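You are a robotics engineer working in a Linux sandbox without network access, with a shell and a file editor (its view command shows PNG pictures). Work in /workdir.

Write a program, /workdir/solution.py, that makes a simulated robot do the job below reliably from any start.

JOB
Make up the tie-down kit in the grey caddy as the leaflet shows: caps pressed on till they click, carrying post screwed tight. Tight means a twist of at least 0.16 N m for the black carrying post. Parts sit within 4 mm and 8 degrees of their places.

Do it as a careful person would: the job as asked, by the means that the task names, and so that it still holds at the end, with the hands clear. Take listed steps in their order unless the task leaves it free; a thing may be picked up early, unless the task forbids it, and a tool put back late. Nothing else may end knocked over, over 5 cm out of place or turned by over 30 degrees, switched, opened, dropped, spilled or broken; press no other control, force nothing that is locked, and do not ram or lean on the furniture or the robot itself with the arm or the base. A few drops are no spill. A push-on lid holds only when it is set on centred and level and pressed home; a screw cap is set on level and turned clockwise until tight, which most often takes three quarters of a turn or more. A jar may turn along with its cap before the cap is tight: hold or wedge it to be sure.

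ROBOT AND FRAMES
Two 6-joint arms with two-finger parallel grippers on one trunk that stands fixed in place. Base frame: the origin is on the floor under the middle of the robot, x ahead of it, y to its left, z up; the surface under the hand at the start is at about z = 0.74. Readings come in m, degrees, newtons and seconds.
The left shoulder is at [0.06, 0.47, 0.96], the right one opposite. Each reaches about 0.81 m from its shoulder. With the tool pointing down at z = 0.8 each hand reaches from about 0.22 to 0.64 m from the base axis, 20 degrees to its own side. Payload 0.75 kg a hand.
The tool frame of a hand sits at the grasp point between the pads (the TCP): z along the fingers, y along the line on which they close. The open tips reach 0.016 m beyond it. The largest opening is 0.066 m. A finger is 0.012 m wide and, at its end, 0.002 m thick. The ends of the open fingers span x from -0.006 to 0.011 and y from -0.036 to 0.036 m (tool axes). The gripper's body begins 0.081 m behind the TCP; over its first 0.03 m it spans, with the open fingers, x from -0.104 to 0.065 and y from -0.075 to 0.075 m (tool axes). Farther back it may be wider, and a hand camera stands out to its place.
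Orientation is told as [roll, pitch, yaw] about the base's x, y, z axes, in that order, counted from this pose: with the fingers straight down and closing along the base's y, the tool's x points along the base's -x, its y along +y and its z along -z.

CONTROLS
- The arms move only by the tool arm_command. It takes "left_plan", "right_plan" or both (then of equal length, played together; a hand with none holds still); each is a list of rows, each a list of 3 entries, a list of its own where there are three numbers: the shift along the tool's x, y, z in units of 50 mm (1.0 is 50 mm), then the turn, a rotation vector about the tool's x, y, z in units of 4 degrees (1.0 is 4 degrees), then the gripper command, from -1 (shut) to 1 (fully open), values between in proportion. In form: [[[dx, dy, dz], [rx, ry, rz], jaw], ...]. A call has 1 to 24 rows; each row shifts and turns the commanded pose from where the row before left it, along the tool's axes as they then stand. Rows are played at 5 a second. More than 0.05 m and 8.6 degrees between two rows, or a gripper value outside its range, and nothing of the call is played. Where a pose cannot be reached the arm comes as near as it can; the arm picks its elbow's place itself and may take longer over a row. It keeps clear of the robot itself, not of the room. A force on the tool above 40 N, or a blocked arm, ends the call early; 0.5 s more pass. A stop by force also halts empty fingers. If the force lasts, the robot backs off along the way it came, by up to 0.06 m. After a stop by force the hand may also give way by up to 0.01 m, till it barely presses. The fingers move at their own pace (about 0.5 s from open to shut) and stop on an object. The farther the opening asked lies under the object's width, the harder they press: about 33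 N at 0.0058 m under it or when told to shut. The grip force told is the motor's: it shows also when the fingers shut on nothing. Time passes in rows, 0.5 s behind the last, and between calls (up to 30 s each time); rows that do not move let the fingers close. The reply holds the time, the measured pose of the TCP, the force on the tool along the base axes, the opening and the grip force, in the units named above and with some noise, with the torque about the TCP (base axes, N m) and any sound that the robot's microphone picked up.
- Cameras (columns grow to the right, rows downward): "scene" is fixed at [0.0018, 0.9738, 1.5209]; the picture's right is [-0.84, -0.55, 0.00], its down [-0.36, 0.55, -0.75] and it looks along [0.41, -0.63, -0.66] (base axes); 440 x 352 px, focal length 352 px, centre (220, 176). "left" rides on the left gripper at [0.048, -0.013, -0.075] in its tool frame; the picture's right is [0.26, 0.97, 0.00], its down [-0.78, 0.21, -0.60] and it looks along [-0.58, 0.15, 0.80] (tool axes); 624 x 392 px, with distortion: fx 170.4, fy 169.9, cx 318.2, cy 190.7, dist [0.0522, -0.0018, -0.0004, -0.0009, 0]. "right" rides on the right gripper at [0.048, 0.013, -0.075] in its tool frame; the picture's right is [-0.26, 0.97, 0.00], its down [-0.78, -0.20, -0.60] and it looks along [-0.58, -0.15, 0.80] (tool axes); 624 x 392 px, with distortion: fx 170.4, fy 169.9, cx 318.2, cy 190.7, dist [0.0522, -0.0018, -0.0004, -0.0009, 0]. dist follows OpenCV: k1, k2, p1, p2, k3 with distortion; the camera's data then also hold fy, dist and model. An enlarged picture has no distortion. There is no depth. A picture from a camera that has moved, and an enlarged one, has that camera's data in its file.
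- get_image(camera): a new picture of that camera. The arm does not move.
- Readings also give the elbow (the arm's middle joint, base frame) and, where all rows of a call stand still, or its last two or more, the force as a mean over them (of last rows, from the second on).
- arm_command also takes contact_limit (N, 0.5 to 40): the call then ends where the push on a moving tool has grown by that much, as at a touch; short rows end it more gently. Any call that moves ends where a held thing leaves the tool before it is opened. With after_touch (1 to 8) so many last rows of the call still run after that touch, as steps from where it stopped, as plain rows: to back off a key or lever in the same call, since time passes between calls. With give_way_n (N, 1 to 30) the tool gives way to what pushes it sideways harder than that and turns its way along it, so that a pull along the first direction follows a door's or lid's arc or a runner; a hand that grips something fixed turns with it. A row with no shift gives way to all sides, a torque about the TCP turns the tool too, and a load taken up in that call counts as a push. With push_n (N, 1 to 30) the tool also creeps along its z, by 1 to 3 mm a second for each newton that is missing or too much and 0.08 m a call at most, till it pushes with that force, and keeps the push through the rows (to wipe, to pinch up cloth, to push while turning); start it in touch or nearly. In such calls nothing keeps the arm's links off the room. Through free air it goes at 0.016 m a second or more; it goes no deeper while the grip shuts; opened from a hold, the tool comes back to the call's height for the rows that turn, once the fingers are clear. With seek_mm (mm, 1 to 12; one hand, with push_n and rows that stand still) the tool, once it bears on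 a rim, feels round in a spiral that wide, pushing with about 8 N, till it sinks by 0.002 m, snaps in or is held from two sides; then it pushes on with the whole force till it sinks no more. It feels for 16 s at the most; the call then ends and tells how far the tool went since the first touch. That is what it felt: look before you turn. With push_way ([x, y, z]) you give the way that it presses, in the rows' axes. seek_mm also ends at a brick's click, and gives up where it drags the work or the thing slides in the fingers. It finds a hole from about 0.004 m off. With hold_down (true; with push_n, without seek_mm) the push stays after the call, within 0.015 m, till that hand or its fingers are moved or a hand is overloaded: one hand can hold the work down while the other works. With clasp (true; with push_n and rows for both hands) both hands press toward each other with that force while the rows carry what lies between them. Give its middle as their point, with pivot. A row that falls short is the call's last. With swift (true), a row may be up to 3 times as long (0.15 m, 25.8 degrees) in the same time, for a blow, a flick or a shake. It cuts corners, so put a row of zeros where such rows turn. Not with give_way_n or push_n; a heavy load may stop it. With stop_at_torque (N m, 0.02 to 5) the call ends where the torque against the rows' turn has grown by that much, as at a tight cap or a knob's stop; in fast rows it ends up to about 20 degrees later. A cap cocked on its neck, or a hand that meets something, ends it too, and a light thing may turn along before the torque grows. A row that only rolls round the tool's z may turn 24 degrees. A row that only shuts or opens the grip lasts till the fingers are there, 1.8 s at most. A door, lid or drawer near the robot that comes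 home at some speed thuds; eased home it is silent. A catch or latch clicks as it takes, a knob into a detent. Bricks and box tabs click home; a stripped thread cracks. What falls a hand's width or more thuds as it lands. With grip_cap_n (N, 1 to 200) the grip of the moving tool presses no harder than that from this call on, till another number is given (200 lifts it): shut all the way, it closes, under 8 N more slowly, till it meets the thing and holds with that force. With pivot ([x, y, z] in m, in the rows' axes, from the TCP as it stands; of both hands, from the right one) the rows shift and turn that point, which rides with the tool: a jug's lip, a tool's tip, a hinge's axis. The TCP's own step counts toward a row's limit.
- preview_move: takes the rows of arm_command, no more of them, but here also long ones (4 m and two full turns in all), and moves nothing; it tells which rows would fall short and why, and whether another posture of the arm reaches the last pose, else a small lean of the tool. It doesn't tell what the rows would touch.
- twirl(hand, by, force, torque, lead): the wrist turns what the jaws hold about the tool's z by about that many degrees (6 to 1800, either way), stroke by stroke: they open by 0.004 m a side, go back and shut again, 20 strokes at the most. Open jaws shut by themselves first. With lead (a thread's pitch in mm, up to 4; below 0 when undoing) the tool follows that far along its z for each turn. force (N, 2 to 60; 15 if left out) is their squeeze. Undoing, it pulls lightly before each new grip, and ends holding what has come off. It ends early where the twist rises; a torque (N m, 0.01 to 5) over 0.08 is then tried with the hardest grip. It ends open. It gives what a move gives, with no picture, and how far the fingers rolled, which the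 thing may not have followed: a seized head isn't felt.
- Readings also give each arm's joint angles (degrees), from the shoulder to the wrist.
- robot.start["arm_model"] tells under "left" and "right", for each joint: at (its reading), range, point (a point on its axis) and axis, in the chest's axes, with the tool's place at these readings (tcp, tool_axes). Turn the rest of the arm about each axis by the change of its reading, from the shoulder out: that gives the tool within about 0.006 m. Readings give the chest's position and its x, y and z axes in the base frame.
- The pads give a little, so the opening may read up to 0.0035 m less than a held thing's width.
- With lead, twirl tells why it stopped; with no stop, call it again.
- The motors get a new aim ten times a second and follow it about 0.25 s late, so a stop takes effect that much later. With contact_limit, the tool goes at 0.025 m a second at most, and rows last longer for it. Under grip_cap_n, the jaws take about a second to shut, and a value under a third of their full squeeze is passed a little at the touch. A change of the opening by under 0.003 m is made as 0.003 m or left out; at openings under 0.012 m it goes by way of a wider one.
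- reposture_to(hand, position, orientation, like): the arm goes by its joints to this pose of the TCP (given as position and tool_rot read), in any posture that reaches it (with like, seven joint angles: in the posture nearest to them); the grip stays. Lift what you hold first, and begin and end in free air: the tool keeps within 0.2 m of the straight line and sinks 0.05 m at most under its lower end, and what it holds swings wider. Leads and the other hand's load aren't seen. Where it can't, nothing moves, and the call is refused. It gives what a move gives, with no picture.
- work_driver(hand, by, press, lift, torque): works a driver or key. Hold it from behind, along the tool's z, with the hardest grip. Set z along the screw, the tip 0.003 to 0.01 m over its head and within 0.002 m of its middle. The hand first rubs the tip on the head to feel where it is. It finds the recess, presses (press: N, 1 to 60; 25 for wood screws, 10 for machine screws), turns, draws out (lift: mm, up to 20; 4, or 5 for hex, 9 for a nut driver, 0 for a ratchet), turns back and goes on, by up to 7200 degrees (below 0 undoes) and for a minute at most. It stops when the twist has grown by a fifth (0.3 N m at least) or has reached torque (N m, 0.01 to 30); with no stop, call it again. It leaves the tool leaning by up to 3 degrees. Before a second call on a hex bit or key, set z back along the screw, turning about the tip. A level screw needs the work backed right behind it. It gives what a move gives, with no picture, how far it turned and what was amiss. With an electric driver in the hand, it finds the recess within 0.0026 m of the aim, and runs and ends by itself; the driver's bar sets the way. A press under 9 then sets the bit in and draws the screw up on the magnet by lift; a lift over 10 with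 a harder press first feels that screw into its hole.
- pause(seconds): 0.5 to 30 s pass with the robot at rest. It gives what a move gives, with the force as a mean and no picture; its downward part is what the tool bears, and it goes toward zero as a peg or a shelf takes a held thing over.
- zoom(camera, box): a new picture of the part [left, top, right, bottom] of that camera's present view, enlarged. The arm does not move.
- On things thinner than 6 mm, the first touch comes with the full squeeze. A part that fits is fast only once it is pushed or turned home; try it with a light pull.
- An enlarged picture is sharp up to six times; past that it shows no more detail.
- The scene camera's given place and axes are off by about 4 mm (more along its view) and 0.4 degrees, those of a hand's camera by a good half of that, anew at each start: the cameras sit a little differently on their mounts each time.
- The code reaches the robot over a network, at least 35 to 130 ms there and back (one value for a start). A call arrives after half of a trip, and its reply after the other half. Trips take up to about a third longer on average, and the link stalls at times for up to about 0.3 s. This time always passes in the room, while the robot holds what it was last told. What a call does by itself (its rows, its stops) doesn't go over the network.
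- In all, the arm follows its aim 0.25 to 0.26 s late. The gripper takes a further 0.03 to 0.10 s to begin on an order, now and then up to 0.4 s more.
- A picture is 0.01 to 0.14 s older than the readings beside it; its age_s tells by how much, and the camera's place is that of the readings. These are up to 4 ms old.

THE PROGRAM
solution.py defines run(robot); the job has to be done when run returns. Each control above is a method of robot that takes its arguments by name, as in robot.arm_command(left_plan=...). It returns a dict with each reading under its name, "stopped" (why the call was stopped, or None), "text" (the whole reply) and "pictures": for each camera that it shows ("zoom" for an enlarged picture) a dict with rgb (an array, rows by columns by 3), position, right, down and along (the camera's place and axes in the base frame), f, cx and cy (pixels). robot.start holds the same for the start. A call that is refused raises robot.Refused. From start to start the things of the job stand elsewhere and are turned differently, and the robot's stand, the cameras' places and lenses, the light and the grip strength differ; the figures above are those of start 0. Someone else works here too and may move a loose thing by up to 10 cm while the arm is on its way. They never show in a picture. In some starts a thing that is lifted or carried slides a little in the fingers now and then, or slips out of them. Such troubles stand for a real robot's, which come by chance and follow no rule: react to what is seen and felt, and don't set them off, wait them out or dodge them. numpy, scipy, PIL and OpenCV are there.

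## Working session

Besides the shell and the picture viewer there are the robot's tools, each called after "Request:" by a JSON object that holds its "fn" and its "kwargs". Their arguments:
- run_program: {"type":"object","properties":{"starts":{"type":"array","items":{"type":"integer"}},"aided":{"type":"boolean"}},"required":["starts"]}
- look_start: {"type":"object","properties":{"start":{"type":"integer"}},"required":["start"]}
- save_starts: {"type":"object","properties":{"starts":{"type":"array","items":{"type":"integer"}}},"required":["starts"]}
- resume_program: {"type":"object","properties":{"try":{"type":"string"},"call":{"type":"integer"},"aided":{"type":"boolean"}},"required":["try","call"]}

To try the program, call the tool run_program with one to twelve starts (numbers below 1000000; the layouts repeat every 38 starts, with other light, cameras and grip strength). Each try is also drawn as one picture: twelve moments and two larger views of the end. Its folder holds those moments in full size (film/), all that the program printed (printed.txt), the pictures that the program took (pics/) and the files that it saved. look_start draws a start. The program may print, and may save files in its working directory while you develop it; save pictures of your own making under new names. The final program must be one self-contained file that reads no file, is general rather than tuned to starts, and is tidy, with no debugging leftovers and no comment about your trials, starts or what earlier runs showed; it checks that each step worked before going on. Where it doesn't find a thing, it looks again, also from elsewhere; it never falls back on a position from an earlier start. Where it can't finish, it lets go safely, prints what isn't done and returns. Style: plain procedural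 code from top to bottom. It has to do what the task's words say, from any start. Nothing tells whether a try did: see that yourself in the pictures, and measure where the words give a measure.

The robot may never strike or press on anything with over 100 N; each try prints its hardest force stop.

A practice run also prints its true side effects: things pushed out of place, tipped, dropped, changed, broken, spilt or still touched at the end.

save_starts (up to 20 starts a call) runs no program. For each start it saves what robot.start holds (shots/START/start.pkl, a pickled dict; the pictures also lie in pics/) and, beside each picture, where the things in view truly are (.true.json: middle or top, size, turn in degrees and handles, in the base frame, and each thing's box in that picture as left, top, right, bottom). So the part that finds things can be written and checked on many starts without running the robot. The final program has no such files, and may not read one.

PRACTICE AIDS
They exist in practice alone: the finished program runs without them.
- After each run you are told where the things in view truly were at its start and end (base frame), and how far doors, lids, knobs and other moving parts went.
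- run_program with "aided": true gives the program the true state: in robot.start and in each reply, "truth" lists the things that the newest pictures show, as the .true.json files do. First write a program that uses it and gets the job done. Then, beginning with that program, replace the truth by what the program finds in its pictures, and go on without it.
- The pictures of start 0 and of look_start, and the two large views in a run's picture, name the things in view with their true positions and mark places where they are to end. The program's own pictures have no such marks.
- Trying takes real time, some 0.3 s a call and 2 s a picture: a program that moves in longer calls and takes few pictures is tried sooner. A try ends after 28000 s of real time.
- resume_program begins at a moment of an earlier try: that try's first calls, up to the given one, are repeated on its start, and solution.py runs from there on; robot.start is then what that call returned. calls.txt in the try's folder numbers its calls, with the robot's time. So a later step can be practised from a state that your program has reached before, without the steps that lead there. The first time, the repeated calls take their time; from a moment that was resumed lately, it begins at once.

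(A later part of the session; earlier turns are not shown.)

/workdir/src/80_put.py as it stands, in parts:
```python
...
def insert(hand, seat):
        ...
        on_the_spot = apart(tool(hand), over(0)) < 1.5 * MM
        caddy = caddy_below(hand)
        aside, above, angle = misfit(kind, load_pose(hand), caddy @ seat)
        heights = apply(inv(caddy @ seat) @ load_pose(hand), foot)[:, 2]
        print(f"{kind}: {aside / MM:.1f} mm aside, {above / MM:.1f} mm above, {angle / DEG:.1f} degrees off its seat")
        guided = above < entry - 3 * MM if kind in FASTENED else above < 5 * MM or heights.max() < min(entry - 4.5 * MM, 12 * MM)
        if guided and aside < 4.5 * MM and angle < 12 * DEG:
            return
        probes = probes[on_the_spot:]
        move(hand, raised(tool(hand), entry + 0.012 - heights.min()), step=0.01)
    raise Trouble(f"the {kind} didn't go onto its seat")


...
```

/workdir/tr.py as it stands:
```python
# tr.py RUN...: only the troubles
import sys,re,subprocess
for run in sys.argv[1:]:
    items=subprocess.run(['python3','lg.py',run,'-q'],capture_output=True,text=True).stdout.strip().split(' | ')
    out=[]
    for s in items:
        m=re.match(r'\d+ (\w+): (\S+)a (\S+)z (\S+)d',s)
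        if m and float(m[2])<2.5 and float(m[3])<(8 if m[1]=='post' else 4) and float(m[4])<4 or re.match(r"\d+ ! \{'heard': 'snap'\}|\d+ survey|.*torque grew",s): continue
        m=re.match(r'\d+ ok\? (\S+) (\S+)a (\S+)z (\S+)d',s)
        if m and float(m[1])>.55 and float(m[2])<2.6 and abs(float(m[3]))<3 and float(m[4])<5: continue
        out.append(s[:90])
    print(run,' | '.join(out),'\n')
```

Request:
{"fn": "run_program", "kwargs": {"starts": [39,75,2,4,5,6,8,9,10,11,13,16], "aided": true}}

```text
start 39: the program ran to its end; ended at 334 s after 220 calls; force stops 0; side effects: kit buckle is still touched; picture: runs/023_start39/film.png
truly, at the start (base frame, m): grey strap caddy middle [0.46, 0.2, 0.775], turned -90.0 degrees; black corner guard middle [0.508, 0.7, 0.762], turned -78.0 degrees; blue strap coil middle [0.374, 0.586, 0.752], turned 153.0 degrees; red strap hook middle [0.519, -0.047, 0.744], turned 88.0 degrees; cam buckle middle [0.373, -0.027, 0.747], turned -73.0 degrees; black corner guard middle [0.287, 0.299, 0.762], turned 145.0 degrees; blue strap coil middle [0.641, 0.507, 0.752], turned 140.0 degrees; red strap hook middle [0.416, -0.29, 0.744], turned -31.0 degrees; cam buckle middle [0.439, -0.004, 0.747], turned -167.0 degrees; black corner guard middle [0.276, 0.378, 0.762], turned 96.0 degrees; yellow strap coil middle [0.375, 0.499, 0.752], turned 105.0 degrees; red strap hook middle [0.618, -0.009, 0.744], turned -77.0 degrees; cam buckle middle [0.284, 0.199, 0.747], turned 15.0 degrees; black corner guard middle [0.502, 0.604, 0.762], turned 25.0 degrees; yellow strap coil middle [0.483, 0.439, 0.752], turned -80.0 degrees; red strap hook middle [0.603, -0.194, 0.744], turned -83.0 degrees
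truly, at the end (base frame, m): grey strap caddy middle [0.46, 0.199, 0.775], turned -90.0 degrees; black corner guard middle [0.508, 0.7, 0.762], turned -78.0 degrees; blue strap coil middle [0.374, 0.586, 0.752], turned 153.0 degrees; red strap hook middle [0.519, -0.047, 0.744], turned 88.0 degrees; cam buckle middle [0.399, 0.172, 0.755], turned -89.0 degrees; black corner guard middle [0.287, 0.299, 0.762], turned 145.0 degrees; blue strap coil middle [0.641, 0.507, 0.752], turned 140.0 degrees; red strap hook middle [0.416, -0.29, 0.744], turned -31.0 degrees; cam buckle middle [0.398, 0.225, 0.755], turned -90.0 degrees; black corner guard middle [0.276, 0.378, 0.762], turned 96.0 degrees; yellow strap coil middle [0.375, 0.499, 0.752], turned 105.0 degrees; red strap hook middle [0.618, -0.009, 0.744], turned -77.0 degrees; cam buckle middle [0.399, 0.276, 0.755], turned -89.0 degrees; black corner guard middle [0.502, 0.604, 0.762], turned 25.0 degrees; yellow strap coil middle [0.483, 0.439, 0.752], turned -80.0 degrees; red strap hook middle [0.603, -0.194, 0.744], turned -83.0 degrees
seated 3 real s 439 ndices must be integers or None or have an __index__ method

start 75: the program ran to its end; ended at 494 s after 303 calls; force stops 0; side effects: kit hook is still touched; picture: runs/023_start75/film.png
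truly, at the start (base frame, m): grey strap caddy middle [0.528, 0.32, 0.775], turned -91.0 degrees; black corner guard middle [0.488, 0.55, 0.762], turned 98.0 degrees; blue strap coil middle [0.467, 0.828, 0.752], turned 116.0 degrees; red strap hook middle [0.502, 0.028, 0.744], turned -73.0 degrees; cam buckle middle [0.613, 0.044, 0.747], turned 93.0 degrees; black corner guard middle [0.495, 0.659, 0.762], turned 92.0 degrees; blue strap coil middle [0.39, 0.718, 0.752], turned -124.0 degrees; red strap hook middle [0.309, 0.212, 0.744], turned 64.0 degrees; cam buckle middle [0.665, 0.115, 0.747], turned -98.0 degrees; black corner guard middle [0.575, 0.671, 0.762], turned 19.0 degrees; yellow strap coil middle [0.627, 0.557, 0.752], turned -156.0 degrees; red strap hook middle [0.566, -0.195, 0.744], turned 30.0 degrees; cam buckle middle [0.316, -0.24, 0.747], turned -143.0 degrees; black corner guard middle [0.701, 0.669, 0.762], turned -126.0 degrees; yellow strap coil middle [0.338, 0.808, 0.752], turned -142.0 degrees; red strap hook middle [0.475, -0.073, 0.744], turned -171.0 degrees
truly, at the end (base frame, m): grey strap caddy middle [0.529, 0.32, 0.775], turned -91.0 degrees; black corner guard middle [0.488, 0.55, 0.762], turned 98.0 degrees; blue strap coil middle [0.467, 0.828, 0.752], turned 116.0 degrees; red strap hook middle [0.404, 0.025, 0.744], turned -73.0 degrees; cam buckle middle [0.466, 0.242, 0.755], turned -91.0 degrees; black corner guard middle [0.495, 0.659, 0.762], turned 92.0 degrees; blue strap coil middle [0.39, 0.718, 0.752], turned -124.0 degrees; red strap hook middle [0.592, 0.369, 0.77], turned -92.0 degrees; cam buckle middle [0.467, 0.294, 0.755], turned -91.0 degrees; black corner guard middle [0.575, 0.671, 0.762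], turned 19.0 degrees; yellow strap coil middle [0.627, 0.557, 0.752], turned -156.0 degrees; red strap hook middle [0.566, -0.195, 0.744], turned 30.0 degrees; cam buckle middle [0.468, 0.346, 0.755], turned -90.0 degrees; black corner guard middle [0.701, 0.669, 0.762], turned -126.0 degrees; yellow strap coil middle [0.338, 0.808, 0.752], turned -142.0 degrees; red strap hook middle [0.475, -0.073, 0.744], turned -171.0 degrees
seated 4 real s 537 ndices must be integers or None or have an __index__ method

start 2: the program did not end by itself; ended at 97 s after 96 calls; force stops 0; side effects: none; picture: runs/023_start2/film.png
truly, at the start (base frame, m): grey strap caddy middle [0.547, 0.212, 0.775], turned -90.0 degrees; black corner guard middle [0.63, 0.555, 0.762], turned -80.0 degrees; blue strap coil middle [0.328, 0.522, 0.752], turned -173.0 degrees; red strap hook middle [0.449, -0.114, 0.744], turned 68.0 degrees; cam buckle middle [0.395, -0.011, 0.747], turned -43.0 degrees; black corner guard middle [0.291, 0.354, 0.762], turned -96.0 degrees; blue strap coil middle [0.636, 0.433, 0.752], turned -145.0 degrees; red strap hook middle [0.641, -0.215, 0.744], turned 104.0 degrees; cam buckle middle [0.489, -0.203, 0.747], turned -100.0 degrees; black corner guard middle [0.514, 0.762, 0.762], turned 25.0 degrees; yellow strap coil middle [0.503, 0.442, 0.752], turned -105.0 degrees; red strap hook middle [0.595, -0.071, 0.744], turned 25.0 degrees; cam buckle middle [0.299, 0.18, 0.747], turned 138.0 degrees; black corner guard middle [0.502, 0.566, 0.762], turned -142.0 degrees; yellow strap coil middle [0.738, 0.487, 0.752], turned -51.0 degrees; red strap hook middle [0.531, -0.309, 0.744], turned 40.0 degrees
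truly, at the end (base frame, m): grey strap caddy middle [0.547, 0.212, 0.775], turned -90.0 degrees; black corner guard middle [0.63, 0.555, 0.762], turned -80.0 degrees; blue strap coil middle [0.328, 0.522, 0.752], turned -173.0 degrees; red strap hook middle [0.449, -0.114, 0.744], turned 68.0 degrees; cam buckle middle [0.395, -0.011, 0.747], turned -43.0 degrees; black corner guard middle [0.291, 0.354, 0.762], turned -96.0 degrees; blue strap coil middle [0.636, 0.433, 0.752], turned -145.0 degrees; red strap hook middle [0.641, -0.215, 0.744], turned 104.0 degrees; cam buckle middle [0.489, -0.203, 0.747], turned -100.0 degrees; black corner guard middle [0.514, 0.762, 0.762], turned 25.0 degrees; yellow strap coil middle [0.503, 0.442, 0.752], turned -105.0 degrees; red strap hook middle [0.595, -0.071, 0.744], turned 25.0 degrees; cam buckle middle [0.299, 0.18, 0.747], turned 138.0 degrees; black corner guard middle [0.502, 0.566, 0.762], turned -142.0 degrees; yellow strap coil middle [0.738, 0.487, 0.752], turned -51.0 degrees; red strap hook middle [0.531, -0.309, 0.744], turned 40.0 degrees

start 4: the program ran to its end; ended at 711 s after 358 calls; force stops 0; side effects: kit buckle is still touched; picture: runs/023_start4/film.png
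truly, at the start (base frame, m): grey strap caddy middle [0.41, 0.15, 0.775], turned -90.0 degrees; black corner guard middle [0.204, 0.506, 0.762], turned 68.0 degrees; blue strap coil middle [0.478, 0.526, 0.752], turned -55.0 degrees; red strap hook middle [0.563, -0.031, 0.744], turned -111.0 degrees; cam buckle middle [0.249, 0.068, 0.747], turned -92.0 degrees; black corner guard middle [0.403, 0.692, 0.762], turned -57.0 degrees; blue strap coil middle [0.516, 0.372, 0.752], turned 1.0 degrees; red strap hook middle [0.385, -0.243, 0.744], turned 8.0 degrees; cam buckle middle [0.299, -0.394, 0.747], turned -128.0 degrees; black corner guard middle [0.279, 0.569, 0.762], turned 37.0 degrees; red strap hook middle [0.259, -0.271, 0.744], turned 79.0 degrees; cam buckle middle [0.543, -0.312, 0.747], turned 153.0 degrees; black corner guard middle [0.371, 0.58, 0.762], turned -123.0 degrees; yellow strap coil middle [0.326, 0.439, 0.752], turned -160.0 degrees; red strap hook middle [0.52, -0.182, 0.744], turned -1.0 degrees; cam buckle middle [0.374, -0.099, 0.747], turned -153.0 degrees
truly, at the end (base frame, m): grey strap caddy middle [0.41, 0.15, 0.775], turned -90.0 degrees; black corner guard middle [0.204, 0.506, 0.762], turned 68.0 degrees; blue strap coil middle [0.478, 0.526, 0.752], turned -55.0 degrees; red strap hook middle [0.563, -0.031, 0.744], turned -111.0 degrees; cam buckle middle [0.174, 0.059, 0.747], turned -91.0 degrees; black corner guard middle [0.403, 0.692, 0.762], turned -57.0 degrees; blue strap coil middle [0.516, 0.372, 0.752], turned 1.0 degrees; red strap hook middle [0.385, -0.243, 0.744], turned 8.0 degrees; cam buckle middle [0.348, 0.177, 0.755], turned -90.0 degrees; black corner guard middle [0.279, 0.569, 0.762],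 turned 37.0 degrees; yellow strap coil middle [0.641, 0.395, 0.752], turned 147.0 degrees; red strap hook middle [0.259, -0.271, 0.744], turned 79.0 degrees; cam buckle middle [0.353, 0.123, 0.768], turned -90.0 degrees; black corner guard middle [0.371, 0.58, 0.762], turned -123.0 degrees; yellow strap coil middle [0.326, 0.439, 0.752], turned -160.0 degrees; red strap hook middle [0.52, -0.182, 0.744], turned -1.0 degrees
seated 2 real s 835 ndices must be integers or None or have an __index__ method

start 5: the program ran to its end; ended at 446 s after 261 calls; force stops 0; side effects: kit buckle is still touched; picture: runs/023_start5/film.png
truly, at the start (base frame, m): grey strap caddy middle [0.525, 0.204, 0.775], turned -91.0 degrees; black corner guard middle [0.46, 0.576, 0.762], turned -134.0 degrees; blue strap coil middle [0.372, 0.569, 0.752], turned 34.0 degrees; red strap hook middle [0.526, -0.092, 0.744], turned -66.0 degrees; cam buckle middle [0.325, 0.176, 0.747], turned -59.0 degrees; black corner guard middle [0.372, 0.461, 0.762], turned -179.0 degrees; blue strap coil middle [0.765, 0.511, 0.752], turned -17.0 degrees; red strap hook middle [0.408, -0.278, 0.744], turned 29.0 degrees; cam buckle middle [0.322, -0.179, 0.747], turned -171.0 degrees; black corner guard middle [0.716, 0.673, 0.762], turned -65.0 degrees; yellow strap coil middle [0.443, 0.712, 0.752], turned -15.0 degrees; red strap hook middle [0.611, -0.069, 0.744], turned -91.0 degrees; cam buckle middle [0.34, 0.022, 0.747], turned 109.0 degrees; black corner guard middle [0.34, 0.273, 0.762], turned -88.0 degrees; yellow strap coil middle [0.676, 0.52, 0.752], turned -126.0 degrees; red strap hook middle [0.548, -0.305, 0.744], turned -56.0 degrees
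truly, at the end (base frame, m): grey strap caddy middle [0.525, 0.204, 0.775], turned -91.0 degrees; black corner guard middle [0.46, 0.576, 0.762], turned -134.0 degrees; blue strap coil middle [0.372, 0.569, 0.752], turned 34.0 degrees; red strap hook middle [0.526, -0.092, 0.744], turned -66.0 degrees; cam buckle middle [0.465, 0.232, 0.758], turned -91.0 degrees; black corner guard middle [0.372, 0.461, 0.762], turned -179.0 degrees; blue strap coil middle [0.765, 0.511, 0.752], turned -17.0 degrees; red strap hook middle [0.408, -0.278, 0.744], turned 29.0 degrees; cam buckle middle [0.348, 0.075, 0.747], turned -34.0 degrees; black corner guard middle [0.716, 0.673, 0.762], turned -65.0 degrees; yellow strap coil middle [0.443, 0.712, 0.752], turned -15.0 degrees; red strap hook middle [0.611, -0.069, 0.744], turned -91.0 degrees; cam buckle middle [0.463, 0.283, 0.755], turned -91.0 degrees; black corner guard middle [0.34, 0.273, 0.762], turned -88.0 degrees; yellow strap coil middle [0.676, 0.52, 0.752], turned -126.0 degrees; red strap hook middle [0.548, -0.305, 0.744], turned -56.0 degrees
seated 1 real s 621 ndices must be integers or None or have an __index__ method

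start 6: the program ran to its end; ended at 188 s after 138 calls; force stops 0; side effects: kit buckle is still touched; picture: runs/023_start6/film.png
truly, at the start (base frame, m): grey strap caddy middle [0.35, 0.087, 0.775], turned 96.0 degrees; black corner guard middle [0.234, 0.384, 0.762], turned 95.0 degrees; blue strap coil middle [0.498, 0.56, 0.752], turned 16.0 degrees; red strap hook middle [0.529, -0.352, 0.744], turned -76.0 degrees; cam buckle middle [0.527, -0.056, 0.747], turned 112.0 degrees; black corner guard middle [0.205, 0.477, 0.762], turned 83.0 degrees; blue strap coil middle [0.494, 0.325, 0.752], turned 135.0 degrees; red strap hook middle [0.425, -0.249, 0.744], turned 76.0 degrees; cam buckle middle [0.334, -0.215, 0.747], turned 136.0 degrees; black corner guard middle [0.305, 0.477, 0.762], turned -157.0 degrees; yellow strap coil middle [0.312, 0.347, 0.752], turned -139.0 degrees; red strap hook middle [0.539, -0.15, 0.744], turned -127.0 degrees; cam buckle middle [0.225, -0.399, 0.747], turned 179.0 degrees; black corner guard middle [0.412, 0.328, 0.762], turned -95.0 degrees; yellow strap coil middle [0.713, 0.377, 0.752], turned 159.0 degrees; red strap hook middle [0.399, -0.391, 0.744], turned -61.0 degrees
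truly, at the end (base frame, m): grey strap caddy middle [0.35, 0.087, 0.775], turned 96.0 degrees; black corner guard middle [0.234, 0.384, 0.762], turned 95.0 degrees; blue strap coil middle [0.498, 0.56, 0.752], turned 16.0 degrees; red strap hook middle [0.529, -0.352, 0.744], turned -76.0 degrees; cam buckle middle [0.416, 0.07, 0.776], turned 96.0 degrees; black corner guard middle [0.205, 0.477, 0.762], turned 83.0 degrees; blue strap coil middle [0.494, 0.325, 0.752], turned 135.0 degrees; red strap hook middle [0.425, -0.249, 0.744], turned 76.0 degrees; cam buckle middle [0.334, -0.215, 0.747], turned 136.0 degrees; black corner guard middle [0.305, 0.477, 0.762], turned -157.0 degrees; yellow strap coil middle [0.312, 0.347, 0.752], turned -139.0 degrees; red strap hook middle [0.539, -0.15, 0.744], turned -127.0 degrees; cam buckle middle [0.225, -0.399, 0.747], turned 179.0 degrees; black corner guard middle [0.412, 0.328, 0.762], turned -95.0 degrees; yellow strap coil middle [0.713, 0.377, 0.752], turned 159.0 degrees; red strap hook middle [0.399, -0.391, 0.744], turned -61.0 degrees
seated 1 real s 312 ndices must be integers or None or have an __index__ method

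start 8: the program ran to its end; ended at 1472 s after 726 calls; force stops 0; side effects: none; picture: runs/023_start8/film.png
truly, at the start (base frame, m): grey strap caddy middle [0.457, 0.174, 0.775], turned 177.0 degrees; black corner guard middle [0.522, 0.589, 0.762], turned 26.0 degrees; blue strap coil middle [0.312, 0.683, 0.752], turned 156.0 degrees; red strap hook middle [0.48, -0.004, 0.744], turned -87.0 degrees; cam buckle middle [0.325, -0.137, 0.747], turned 20.0 degrees; black corner guard middle [0.395, 0.725, 0.762], turned -40.0 degrees; blue strap coil middle [0.546, 0.499, 0.752], turned 156.0 degrees; red strap hook middle [0.478, -0.14, 0.744], turned -92.0 degrees; cam buckle middle [0.401, -0.159, 0.747], turned -37.0 degrees; black corner guard middle [0.67, 0.639, 0.762], turned -22.0 degrees; yellow strap coil middle [0.383, 0.482, 0.752], turned -126.0 degrees; red strap hook middle [0.583, 0.0, 0.744], turned -100.0 degrees; cam buckle middle [0.391, -0.04, 0.747], turned -113.0 degrees; black corner guard middle [0.49, 0.36, 0.762], turned 106.0 degrees; yellow strap coil middle [0.728, 0.541, 0.752], turned 145.0 degrees; red strap hook middle [0.569, -0.122, 0.744], turned -39.0 degrees
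truly, at the end (base frame, m): grey strap caddy middle [0.467, 0.169, 0.775], turned 179.0 degrees; black corner guard middle [0.522, 0.589, 0.762], turned 26.0 degrees; blue strap coil middle [0.312, 0.683, 0.752], turned 156.0 degrees; red strap hook middle [0.48, -0.004, 0.744], turned -87.0 degrees; cam buckle middle [0.287, -0.164, 0.763], turned -28.0 degrees; black corner guard middle [0.395, 0.725, 0.762], turned -40.0 degrees; blue strap coil middle [0.546, 0.499, 0.752], turned 156.0 degrees; red strap hook middle [0.478, -0.14, 0.744], turned -92.0 degrees; cam buckle middle [0.493, 0.23, 0.755], turned 179.0 degrees; black corner guard middle [0.67, 0.639, 0.762], turned -22.0 degrees; yellow strap coil middle [0.383, 0.482, 0.752], turned -126.0 degrees; red strap hook middle [0.583, 0.0, 0.744], turned -100.0 degrees; cam buckle middle [0.545, 0.23, 0.755], turned 180.0 degrees; black corner guard middle [0.49, 0.36, 0.762], turned 106.0 degrees; yellow strap coil middle [0.728, 0.541, 0.752], turned 145.0 degrees; cam buckle middle [0.441, 0.231, 0.755], turned 180.0 degrees
seated 3 real s 1692 , yellow, yellow, cap, cap, guard, guard, guard, guard, post

start 9: the program ran to its end; ended at 242 s after 167 calls; force stops 0; side effects: kit buckle is still touched; picture: runs/023_start9/film.png
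truly, at the start (base frame, m): grey strap caddy middle [0.46, 0.1, 0.775], turned -90.0 degrees; black corner guard middle [0.3, 0.467, 0.762], turned -122.0 degrees; blue strap coil middle [0.314, 0.636, 0.752], turned -43.0 degrees; red strap hook middle [0.467, -0.144, 0.744], turned -87.0 degrees; cam buckle middle [0.39, -0.446, 0.747], turned -3.0 degrees; black corner guard middle [0.324, 0.314, 0.762], turned 13.0 degrees; blue strap coil middle [0.535, 0.334, 0.752], turned 28.0 degrees; red strap hook middle [0.395, -0.176, 0.744], turned -82.0 degrees; cam buckle middle [0.6, -0.356, 0.747], turned 101.0 degrees; black corner guard middle [0.414, 0.515, 0.762], turned -161.0 degrees; yellow strap coil middle [0.495, 0.582, 0.752], turned 41.0 degrees; red strap hook middle [0.553, -0.213, 0.744], turned 57.0 degrees; cam buckle middle [0.277, -0.129, 0.747], turned -46.0 degrees; black corner guard middle [0.519, 0.44, 0.762], turned -1.0 degrees; yellow strap coil middle [0.597, 0.471, 0.752], turned -150.0 degrees; red strap hook middle [0.433, -0.37, 0.744], turned -171.0 degrees
truly, at the end (base frame, m): grey strap caddy middle [0.456, 0.11, 0.775], turned -90.0 degrees; black corner guard middle [0.3, 0.467, 0.762], turned -122.0 degrees; blue strap coil middle [0.314, 0.636, 0.752], turned -43.0 degrees; red strap hook middle [0.467, -0.144, 0.744], turned -87.0 degrees; cam buckle middle [0.4, 0.185, 0.768], turned -89.0 degrees; black corner guard middle [0.324, 0.314, 0.762], turned 13.0 degrees; blue strap coil middle [0.535, 0.334, 0.752], turned 28.0 degrees; red strap hook middle [0.395, -0.176, 0.744], turned -82.0 degrees; cam buckle middle [0.6, -0.356, 0.747], turned 101.0 degrees; black corner guard middle [0.414, 0.515, 0.762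], turned -161.0 degrees; yellow strap coil middle [0.495, 0.582, 0.752], turned 41.0 degrees; cam buckle middle [0.277, -0.129, 0.747], turned -46.0 degrees; yellow strap coil middle [0.597, 0.471, 0.752], turned -150.0 degrees; red strap hook middle [0.433, -0.37, 0.744], turned -171.0 degrees; cam buckle middle [0.298, -0.245, 0.747], turned -14.0 degrees; orange spindle cap middle [0.277, 0.22, 0.748], turned -86.0 degrees
seated 0 real s 340 ndices must be integers or None or have an __index__ method

start 10: the program ran to its end; ended at 252 s after 173 calls; force stops 0; side effects: kit buckle is still touched; picture: runs/023_start10/film.png
truly, at the start (base frame, m): grey strap caddy middle [0.51, 0.2, 0.775], turned -90.0 degrees; black corner guard middle [0.408, 0.554, 0.762], turned -168.0 degrees; blue strap coil middle [0.586, 0.455, 0.752], turned -149.0 degrees; red strap hook middle [0.528, -0.03, 0.744], turned 71.0 degrees; cam buckle middle [0.492, -0.129, 0.747], turned -44.0 degrees; black corner guard middle [0.501, 0.692, 0.762], turned 56.0 degrees; blue strap coil middle [0.565, 0.576, 0.752], turned -98.0 degrees; red strap hook middle [0.596, -0.326, 0.744], turned -11.0 degrees; cam buckle middle [0.44, -0.035, 0.747], turned 139.0 degrees; black corner guard middle [0.463, 0.62, 0.762], turned -1.0 degrees; yellow strap coil middle [0.319, 0.437, 0.752], turned 174.0 degrees; red strap hook middle [0.628, -0.079, 0.744], turned -82.0 degrees; cam buckle middle [0.346, -0.244, 0.747], turned 5.0 degrees; black corner guard middle [0.339, 0.3, 0.762], turned -146.0 degrees; yellow strap coil middle [0.709, 0.52, 0.752], turned -103.0 degrees; red strap hook middle [0.448, -0.342, 0.744], turned 11.0 degrees
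truly, at the end (base frame, m): grey strap caddy middle [0.51, 0.2, 0.775], turned -90.0 degrees; black corner guard middle [0.408, 0.554, 0.762], turned -168.0 degrees; blue strap coil middle [0.586, 0.455, 0.752], turned -149.0 degrees; red strap hook middle [0.528, -0.03, 0.744], turned 71.0 degrees; cam buckle middle [0.492, -0.129, 0.747], turned -44.0 degrees; black corner guard middle [0.501, 0.692, 0.762], turned 56.0 degrees; blue strap coil middle [0.565, 0.576, 0.752], turned -98.0 degrees; red strap hook middle [0.596, -0.326, 0.744], turned -11.0 degrees; cam buckle middle [0.447, 0.277, 0.755], turned -89.0 degrees; black corner guard middle [0.463, 0.62, 0.762], turned -1.0 degrees; yellow strap coil middle [0.319, 0.437, 0.752], turned 174.0 degrees; red strap hook middle [0.628, -0.079, 0.744], turned -82.0 degrees; cam buckle middle [0.45, 0.225, 0.767], turned -89.0 degrees; black corner guard middle [0.339, 0.3, 0.762], turned -146.0 degrees; yellow strap coil middle [0.709, 0.52, 0.752], turned -103.0 degrees; red strap hook middle [0.448, -0.342, 0.744], turned 11.0 degrees
seated 1 real s 390 ndices must be integers or None or have an __index__ method

start 11: the program did not end by itself; ended at 106 s after 96 calls; force stops 0; side effects: none; picture: runs/023_start11/film.png
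truly, at the start (base frame, m): grey strap caddy middle [0.428, 0.258, 0.775], turned -90.0 degrees; black corner guard middle [0.295, 0.675, 0.762], turned 112.0 degrees; blue strap coil middle [0.518, 0.477, 0.752], turned 104.0 degrees; red strap hook middle [0.337, -0.13, 0.744], turned -22.0 degrees; cam buckle middle [0.281, -0.213, 0.747], turned 14.0 degrees; black corner guard middle [0.269, 0.358, 0.762], turned 37.0 degrees; blue strap coil middle [0.443, 0.754, 0.752], turned 116.0 degrees; red strap hook middle [0.243, 0.04, 0.744], turned -155.0 degrees; cam buckle middle [0.374, -0.018, 0.747], turned -178.0 degrees; black corner guard middle [0.446, 0.66, 0.762], turned -130.0 degrees; yellow strap coil middle [0.412, 0.516, 0.752], turned -136.0 degrees; red strap hook middle [0.543, -0.019, 0.744], turned -123.0 degrees; cam buckle middle [0.373, -0.281, 0.747], turned -103.0 degrees; black corner guard middle [0.598, 0.6, 0.762], turned -43.0 degrees; yellow strap coil middle [0.507, 0.572, 0.752], turned -63.0 degrees; red strap hook middle [0.532, -0.209, 0.744], turned 67.0 degrees
truly, at the end (base frame, m): grey strap caddy middle [0.428, 0.258, 0.775], turned -90.0 degrees; black corner guard middle [0.295, 0.675, 0.762], turned 112.0 degrees; blue strap coil middle [0.518, 0.477, 0.752], turned 104.0 degrees; red strap hook middle [0.337, -0.13, 0.744], turned -22.0 degrees; cam buckle middle [0.281, -0.213, 0.747], turned 14.0 degrees; black corner guard middle [0.269, 0.358, 0.762], turned 37.0 degrees; blue strap coil middle [0.443, 0.754, 0.752], turned 116.0 degrees; red strap hook middle [0.243, 0.04, 0.744], turned -155.0 degrees; cam buckle middle [0.374, -0.018, 0.747], turned -178.0 degrees; black corner guard middle [0.446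, 0.66, 0.762], turned -130.0 degrees; yellow strap coil middle [0.412, 0.516, 0.752], turned -136.0 degrees; red strap hook middle [0.543, -0.019, 0.744], turned -123.0 degrees; cam buckle middle [0.373, -0.281, 0.747], turned -103.0 degrees; black corner guard middle [0.598, 0.6, 0.762], turned -43.0 degrees; yellow strap coil middle [0.507, 0.572, 0.752], turned -63.0 degrees; red strap hook middle [0.532, -0.209, 0.744], turned 67.0 degrees

start 13: the program ran to its end; ended at 1049 s after 685 calls; force stops 0; side effects: kit guard is still touched; picture: runs/023_start13/film.png
truly, at the start (base frame, m): grey strap caddy middle [0.47, 0.199, 0.775], turned -94.0 degrees; black corner guard middle [0.372, 0.648, 0.762], turned 31.0 degrees; blue strap coil middle [0.448, 0.5, 0.752], turned -125.0 degrees; red strap hook middle [0.403, -0.047, 0.744], turned -123.0 degrees; cam buckle middle [0.318, 0.144, 0.747], turned -1.0 degrees; black corner guard middle [0.372, 0.416, 0.762], turned -72.0 degrees; blue strap coil middle [0.551, 0.551, 0.752], turned -134.0 degrees; red strap hook middle [0.455, -0.201, 0.744], turned 111.0 degrees; cam buckle middle [0.446, -0.315, 0.747], turned 10.0 degrees; black corner guard middle [0.349, 0.566, 0.762], turned -129.0 degrees; yellow strap coil middle [0.542, 0.428, 0.752], turned 27.0 degrees; red strap hook middle [0.563, -0.043, 0.744], turned 99.0 degrees; cam buckle middle [0.254, 0.107, 0.747], turned 102.0 degrees; black corner guard middle [0.497, 0.641, 0.762], turned 9.0 degrees; yellow strap coil middle [0.498, 0.74, 0.752], turned -99.0 degrees; red strap hook middle [0.579, -0.271, 0.744], turned -144.0 degrees
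truly, at the end (base frame, m): grey strap caddy middle [0.47, 0.198, 0.775], turned -94.0 degrees; black corner guard middle [0.405, 0.337, 0.785], turned -94.0 degrees; blue strap coil middle [0.476, 0.293, 0.76], turned -159.0 degrees; red strap hook middle [0.536, 0.248, 0.752], turned -95.0 degrees; cam buckle middle [0.413, 0.28, 0.755], turned -94.0 degrees; black corner guard middle [0.554, 0.327, 0.77], turned 176.0 degrees; blue strap coil middle [0.463, 0.103, 0.76], turned 175.0 degrees; red strap hook middle [0.527, 0.141, 0.752], turned -94.0 degrees; cam buckle middle [0.407, 0.177, 0.755], turned -95.0 degrees; black corner guard middle [0.349, 0.566, 0.762], turned -129.0 degrees; yellow strap coil middle [0.477, 0.292, 0.785], turned 7.0 degrees; red strap hook middle [0.527, 0.141, 0.76], turned -93.0 degrees; cam buckle middle [0.409, 0.229, 0.755], turned -94.0 degrees; black corner guard middle [0.533, 0.06, 0.77], turned 86.0 degrees; yellow strap coil middle [0.462, 0.103, 0.785], turned -179.0 degrees; red strap hook middle [0.536, 0.248, 0.76], turned -94.0 degrees
seated 16 real s 1091 ndices must be integers or None or have an __index__ method

start 16: the program ran to its end; ended at 169 s after 122 calls; force stops 0; side effects: kit buckle is still touched; picture: runs/023_start16/film.png
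truly, at the start (base frame, m): grey strap caddy middle [0.41, 0.25, 0.775], turned -90.0 degrees; black corner guard middle [0.298, 0.653, 0.762], turned -96.0 degrees; blue strap coil middle [0.236, 0.276, 0.752], turned 161.0 degrees; red strap hook middle [0.434, -0.031, 0.744], turned 82.0 degrees; cam buckle middle [0.356, 0.019, 0.747], turned 99.0 degrees; black corner guard middle [0.381, 0.56, 0.762], turned -61.0 degrees; blue strap coil middle [0.571, 0.551, 0.752], turned -54.0 degrees; red strap hook middle [0.424, -0.216, 0.744], turned -95.0 degrees; cam buckle middle [0.203, 0.027, 0.747], turned 120.0 degrees; black corner guard middle [0.45, 0.697, 0.762], turned 94.0 degrees; yellow strap coil middle [0.405, 0.481, 0.752], turned 104.0 degrees; red strap hook middle [0.54, 0.012, 0.744], turned -90.0 degrees; cam buckle middle [0.227, -0.107, 0.747], turned -119.0 degrees; black corner guard middle [0.491, 0.495, 0.762], turned 83.0 degrees; yellow strap coil middle [0.668, 0.548, 0.752], turned -151.0 degrees; red strap hook middle [0.537, -0.188, 0.744], turned -46.0 degrees
truly, at the end (base frame, m): grey strap caddy middle [0.41, 0.25, 0.775], turned -90.0 degrees; black corner guard middle [0.298, 0.653, 0.762], turned -96.0 degrees; blue strap coil middle [0.236, 0.276, 0.752], turned 161.0 degrees; red strap hook middle [0.434, -0.031, 0.744], turned 82.0 degrees; cam buckle middle [0.349, 0.327, 0.766], turned -89.0 degrees; black corner guard middle [0.381, 0.56, 0.762], turned -61.0 degrees; blue strap coil middle [0.571, 0.551, 0.752], turned -54.0 degrees; red strap hook middle [0.424, -0.216, 0.744], turned -95.0 degrees; cam buckle middle [0.203, 0.027, 0.747], turned 120.0 degrees; black corner guard middle [0.45, 0.697, 0.762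], turned 94.0 degrees; yellow strap coil middle [0.405, 0.481, 0.752], turned 104.0 degrees; red strap hook middle [0.54, 0.012, 0.744], turned -90.0 degrees; cam buckle middle [0.227, -0.107, 0.747], turned -119.0 degrees; black corner guard middle [0.491, 0.495, 0.762], turned 83.0 degrees; yellow strap coil middle [0.668, 0.548, 0.752], turned -151.0 degrees; red strap hook middle [0.537, -0.188, 0.744], turned -46.0 degrees
seated 0 real s 304 ndices must be integers or None or have an __index__ method
```

```bash
cd /workdir && sed -i 's/probes = probes\[on_the_spot:\]/probes = probes[int(on_the_spot):]/' src/80_put.py; for s in 2 11; do ls runs/023_start$s; tail -c 1500 runs/023_start$s/printed.txt; tail -3 runs/023_start$s/calls.txt | cut -c1-200; done; for s in 39 75 4 5 6 9 10 13 16 8; do python3 tr.py 023_start$s | cut -c1-1500; done
```

```text
calls.txt
film
film.png
map96.png
pics
printed.txt
solution.py
94 96.6 s reposture_to
95 97.4 s arm_command
96 97.4 s zoom
calls.txt
film
film.png
map96.png
pics
printed.txt
solution.py
94 104.8 s reposture_to
95 105.6 s arm_command
96 105.7 s zoom
023_start39 220 buckle: 6.3a 16z 3.8d | 220 Traceback (most recent call last): |   File "solution.py", line 2033, in run |     try: globals().get('trial', _run)(robot) |          ~~~~~~~~~~~~~~~~~~~~~~~~~~~~^^^^^^^ |   File "solution.py", line 1954, in run |     if "last seen" not in cell or not fit_in(kind, seat): |                                       ~~~~~~^^^^^^^^^^^^ |   File "solution.py", line 1928, in fit_in |     finish(hand or bring(kind, seat, attempt > 1), kind, seat) |                    ~~~~~^^^^^^^^^^^^^^^^^^^^^^^^^ |   File "solution.py", line 1874, in bring |     insert(hand, seat) |     ~~~~~~^^^^^^^^^^^^ |   File "solution.py", line 1746, in insert |     probes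 = probes[on_the_spot:] |              ~~~~~~^^^^^^^^^^^^^^ | TypeError: slice indices must be integers or None or have an __index__ method 

023_start75 137 buckle: 1.4a 4.5z 1.4d | 224 buckle: 0.7a 4.9z 3.7d | 303 hook: 1.4a 19z 2.5d | 303 Traceback (most recent call last): |   File "solution.py", line 2033, in run |     try: globals().get('trial', _run)(robot) |          ~~~~~~~~~~~~~~~~~~~~~~~~~~~~^^^^^^^ |   File "solution.py", line 1954, in run |     if "last seen" not in cell or not fit_in(kind, seat): |                                       ~~~~~~^^^^^^^^^^^^ |   File "solution.py", line 1928, in fit_in |     finish(hand or bring(kind, seat, attempt > 1), kind, seat) |                    ~~~~~^^^^^^^^^^^^^^^^^^^^^^^^^ |   File "solution.py", line 1874, in bring |     insert(hand, seat) |     ~~~~~~^^^^^^^^^^^^ |   File "solution.py", line 1746, in insert |     probes = probes[on_the_spot:] |              ~~~~~~^^^^^^^^^^^^^^ | TypeError: slice indices must be integers or None or have an __index__ method 

023_start4 103 buckle isn't where it was | 119 stray? buckle 0.48 [336 38 769] lean 45 in [] | 119 stray? buckle 0.45 [492 309 774] lean 105 in [] | 125 buckle isn't where it was | 140 stray? buckle 0.55 [457 277 771 ] lean 45 in [] | 146 buckle isn't where it was | 190 buckle isn't where it was | 205 stray? buckle 0.47 [712 611 776 ] lean 90 out [] | 215 grip missed the buckle | 315 ! {'stopped in row 5 (left hand)': 'the held thing left the tool | 316 left arm was stopped in row 5 (left hand): the held thing left the tool | 331 stray? buckle 0.76 [245 -10 747 ] lean 1 out [([238, -0.014 747], -117, 0)] | 358 buckle: 1.7a 18z 0.3d | 358 Traceback (most recent call last): |   File "solution.py", line 2033, in run |     try: globals().get('trial', _run)(robot) |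          ~~~~~~~~~~~~~~~~~~~~~~~~~~~~^^^^^^^ |   File "solution.py", line 1954, in run |     if "last seen" not in cell or not fit_in(kind, seat): |                                       ~~~~~~^^^^^^^^^^^^ |   File "solution.py", line 1928, in fit_in |     finish(hand or bring(kind, seat, attempt > 1), kind, seat) |                    ~~~~~^^^^^^^^^^^^^^^^^^^^^^^^^ |   File "solution.py", line 1874, in bring |     insert(hand, seat) |     ~~~~~~^^^^^^^^^^^^ |   File "solution.py", line 1746, in insert |     probes = probes[on_the_spot:] |              ~~~~~~^^^^^^^^^^^^^^ | TypeError: slice indices must be integers or None or have an __index__ method 

023_start5 117 buckle: 1.2a 4.4z 7.2d | 147 buckle: 3.1a 8.4z 1.2d | 151 ok? 0.62 2.7a 7.0z 4.9d | 151 buckle doesn't sit on its seat | 172 ok? 0.36 2.7a 0.4z 3.8d | 198 buckle isn't where it was | 261 buckle: 8.2a 20z 2.0d | 261 Traceback (most recent call last): |   File "solution.py", line 2033, in run |     try: globals().get('trial', _run)(robot) |          ~~~~~~~~~~~~~~~~~~~~~~~~~~~~^^^^^^^ |   File "solution.py", line 1954, in run |     if "last seen" not in cell or not fit_in(kind, seat): |                                       ~~~~~~^^^^^^^^^^^^ |   File "solution.py", line 1928, in fit_in |     finish(hand or bring(kind, seat, attempt > 1), kind, seat) |                    ~~~~~^^^^^^^^^^^^^^^^^^^^^^^^^ |   File "solution.py", line 1874, in bring |     insert(hand, seat) |     ~~~~~~^^^^^^^^^^^^ |   File "solution.py", line 1746, in insert |     probes = probes[on_the_spot:] |              ~~~~~~^^^^^^^^^^^^^^ | TypeError: slice indices must be integers or None or have an __index__ method 

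023_start6 138 buckle: 1.7a 21z 0.6d | 138 Traceback (most recent call last): |   File "solution.py", line 2033, in run |     try: globals().get('trial', _run)(robot) |          ~~~~~~~~~~~~~~~~~~~~~~~~~~~~^^^^^^^ |   File "solution.py", line 1954, in run |     if "last seen" not in cell or not fit_in(kind, seat): |                                       ~~~~~~^^^^^^^^^^^^ |   File "solution.py", line 1928, in fit_in |     finish(hand or bring(kind, seat, attempt > 1), kind, seat) |                    ~~~~~^^^^^^^^^^^^^^^^^^^^^^^^^ |   File "solution.py", line 1874, in bring |     insert(hand, seat) |     ~~~~~~^^^^^^^^^^^^ |   File "solution.py", line 1746, in insert |     probes = probes[on_the_spot:] |              ~~~~~~^^^^^^^^^^^^^^ | TypeError: slice indices must be integers or None or have an __index__ method 

023_start9 167 buckle: 7.3a 17z 1.5d | 167 Traceback (most recent call last): |   File "solution.py", line 2033, in run |     try: globals().get('trial', _run)(robot) |          ~~~~~~~~~~~~~~~~~~~~~~~~~~~~^^^^^^^ |   File "solution.py", line 1954, in run |     if "last seen" not in cell or not fit_in(kind, seat): |                                       ~~~~~~^^^^^^^^^^^^ |   File "solution.py", line 1928, in fit_in |     finish(hand or bring(kind, seat, attempt > 1), kind, seat) |                    ~~~~~^^^^^^^^^^^^^^^^^^^^^^^^^ |   File "solution.py", line 1874, in bring |     insert(hand, seat) |     ~~~~~~^^^^^^^^^^^^ |   File "solution.py", line 1746, in insert |     probes = probes[on_the_spot:] |              ~~~~~~^^^^^^^^^^^^^^ | TypeError: slice indices must be integers or None or have an __index__ method 

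023_start10 173 buckle: 6.5a 15z 0.4d | 173 Traceback (most recent call last): |   File "solution.py", line 2033, in run |     try: globals().get('trial', _run)(robot) |          ~~~~~~~~~~~~~~~~~~~~~~~~~~~~^^^^^^^ |   File "solution.py", line 1954, in run |     if "last seen" not in cell or not fit_in(kind, seat): |                                       ~~~~~~^^^^^^^^^^^^ |   File "solution.py", line 1928, in fit_in |     finish(hand or bring(kind, seat, attempt > 1), kind, seat) |                    ~~~~~^^^^^^^^^^^^^^^^^^^^^^^^^ |   File "solution.py", line 1874, in bring |     insert(hand, seat) |     ~~~~~~^^^^^^^^^^^^ |   File "solution.py", line 1746, in insert |     probes = probes[on_the_spot:] |              ~~~~~~^^^^^^^^^^^^^^ | TypeError: slice indices must be integers or None or have an __index__ method 

023_start13 120 buckle: 1.5a 0.3z 5.6d | 364 ! {'stopped in row 6 (right hand)': 'the held thing left the tool | 365 right arm was stopped in row 6 (right hand): the held thing left the tool | 380 stray? hook 0.78 [523 -45 743] lean 1 out [([527, -0.048 744], 102, 0)] | 547 ok? 0.89 0.1a 3.2z 0.2d | 685 guard: 2.1a 12z 0.1d | 685 Traceback (most recent call last): |   File "solution.py", line 2033, in run |     try: globals().get('trial', _run)(robot) |          ~~~~~~~~~~~~~~~~~~~~~~~~~~~~^^^^^^^ |   File "solution.py", line 1954, in run |     if "last seen" not in cell or not fit_in(kind, seat): |                                       ~~~~~~^^^^^^^^^^^^ |   File "solution.py", line 1928, in fit_in |     finish(hand or bring(kind, seat, attempt > 1), kind, seat) |                    ~~~~~^^^^^^^^^^^^^^^^^^^^^^^^^ |   File "solution.py", line 1874, in bring |     insert(hand, seat) |     ~~~~~~^^^^^^^^^^^^ |   File "solution.py", line 1746, in insert |     probes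 = probes[on_the_spot:] |              ~~~~~~^^^^^^^^^^^^^^ | TypeError: slice indices must be integers or None or have an __index__ method 

023_start16 122 buckle: 1.6a 8.5z 6.3d | 122 Traceback (most recent call last): |   File "solution.py", line 2033, in run |     try: globals().get('trial', _run)(robot) |          ~~~~~~~~~~~~~~~~~~~~~~~~~~~~^^^^^^^ |   File "solution.py", line 1954, in run |     if "last seen" not in cell or not fit_in(kind, seat): |                                       ~~~~~~^^^^^^^^^^^^ |   File "solution.py", line 1928, in fit_in |     finish(hand or bring(kind, seat, attempt > 1), kind, seat) |                    ~~~~~^^^^^^^^^^^^^^^^^^^^^^^^^ |   File "solution.py", line 1874, in bring |     insert(hand, seat) |     ~~~~~~^^^^^^^^^^^^ |   File "solution.py", line 1746, in insert |     probes = probes[on_the_spot:] |              ~~~~~~^^^^^^^^^^^^^^ | TypeError: slice indices must be integers or None or have an __index__ method 

023_start8 119 buckle: 1.9a 2.9z 6.4d | 150 buckle isn't upright yet | 165 stray? buckle 0.64 [270 -155 757 ] lean 90 out [([269, -0.154 757], 132, 90)] | 165 stray? buckle 0.45 [394 41 790] lean 60 out [] | 165 stray? buckle 0.63 [389 66 754 ] lean 15 out [] | 176 ! {'stopped in row 4 (right hand)': 'the held thing left the tool | 177 right arm was stopped in row 4 (right hand): the held thing left the tool | 193 stray? buckle 0.65 [271 -153 757 ] lean 90 out [([269, -0.152 757], 136, 90)] | 193 stray? buckle 0.67 [313 35 781] lean 30 out [] | 193 stray? buckle 0.45 [407 47 781] lean 60 out [] | 193 stray? buckle 0.46 [310 -59 846] lean 15 out [] | 193 stray? buckle 0.58 [356 258 762] lean 30 in [] | 199 buckle isn't where it was | 261 buckle: 0.5a 6.0z 1.1d | 265 ok? 0.79 2.8a -0.8z 0.6d | 310 no way to take the buckle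 to its place | 393 stray? buckle 0.47 [496 89 766] lean 45 in [] | 393 stray? buckle 0.48 [473 56 774] lean 135 out [] | 421 buckle isn't upright yet | 436 stray? buckle 0.53 [378 103 768] lean 30 in [] | 436 stray? buckle 0.46 [477 85 770] lean 60 in [] | 449 grip missed the buckle | 464 stray? buckle 0.50 [305 104 765 ] lean 90 in [] | 464 stray? buckle 0.51 [306 110 765 ] lean 90 in [] | 475 grip missed the buckle | 490 stray? buckle 0.48 [351 82 764] lean 120 in [] | 490 stray? buckle 0.46 [577 88 767] lean 75 in [] | 495 buckle isn't where it was | 517 buckle isn't where it was | 544 stray? buckle 0.48 [342 -18 813] lean 15 out [] | 544 stray? buckle 0.5
```

```bash
cd /workdir && free -m; cat /sys/fs/cgroup/memory.max /sys/fs/cgroup/memory.peak /sys/fs/cgroup/memory.events 2>/dev/null; dmesg 2>/dev/null | tail -5; ls -la runs/023_start2 runs/023_start11 | head -30; df -h /workdir | tail -1
```

```text
               total        used        free      shared  buff/cache   available
Mem:            3984         342        3574          13         296        3642
Swap:              0           0           0
runs/023_start11:
total 1428
drwxr-xr-x  4 agent agent    4096 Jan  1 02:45 .
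drwxr-xr-x 61 agent agent    4096 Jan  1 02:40 ..
-rw-r--r--  1 agent agent    1848 Jan  1  1970 calls.txt
drwxr-xr-x  2 agent agent    4096 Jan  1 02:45 film
-rw-r--r--  1 agent agent 1335899 Jan  1  1970 film.png
-rw-r--r--  1 agent agent    2098 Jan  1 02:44 map96.png
drwxr-xr-x  2 agent agent    4096 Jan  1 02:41 pics
-rw-r--r--  1 agent agent       0 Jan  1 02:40 printed.txt
-rw-r--r--  1 agent agent   97093 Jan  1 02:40 solution.py

runs/023_start2:
total 1416
drwxr-xr-x  4 agent agent    4096 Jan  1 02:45 .
drwxr-xr-x 61 agent agent    4096 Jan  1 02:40 ..
-rw-r--r--  1 agent agent    1837 Jan  1  1970 calls.txt
drwxr-xr-x  2 agent agent    4096 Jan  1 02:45 film
-rw-r--r--  1 agent agent 1326016 Jan  1  1970 film.png
-rw-r--r--  1 agent agent    2058 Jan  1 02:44 map96.png
drwxr-xr-x  2 agent agent    4096 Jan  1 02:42 pics
-rw-r--r--  1 agent agent       0 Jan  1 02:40 printed.txt
-rw-r--r--  1 agent agent   97093 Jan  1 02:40 solution.py
/dev/vda        252G  4.0G   78G   5% /
```

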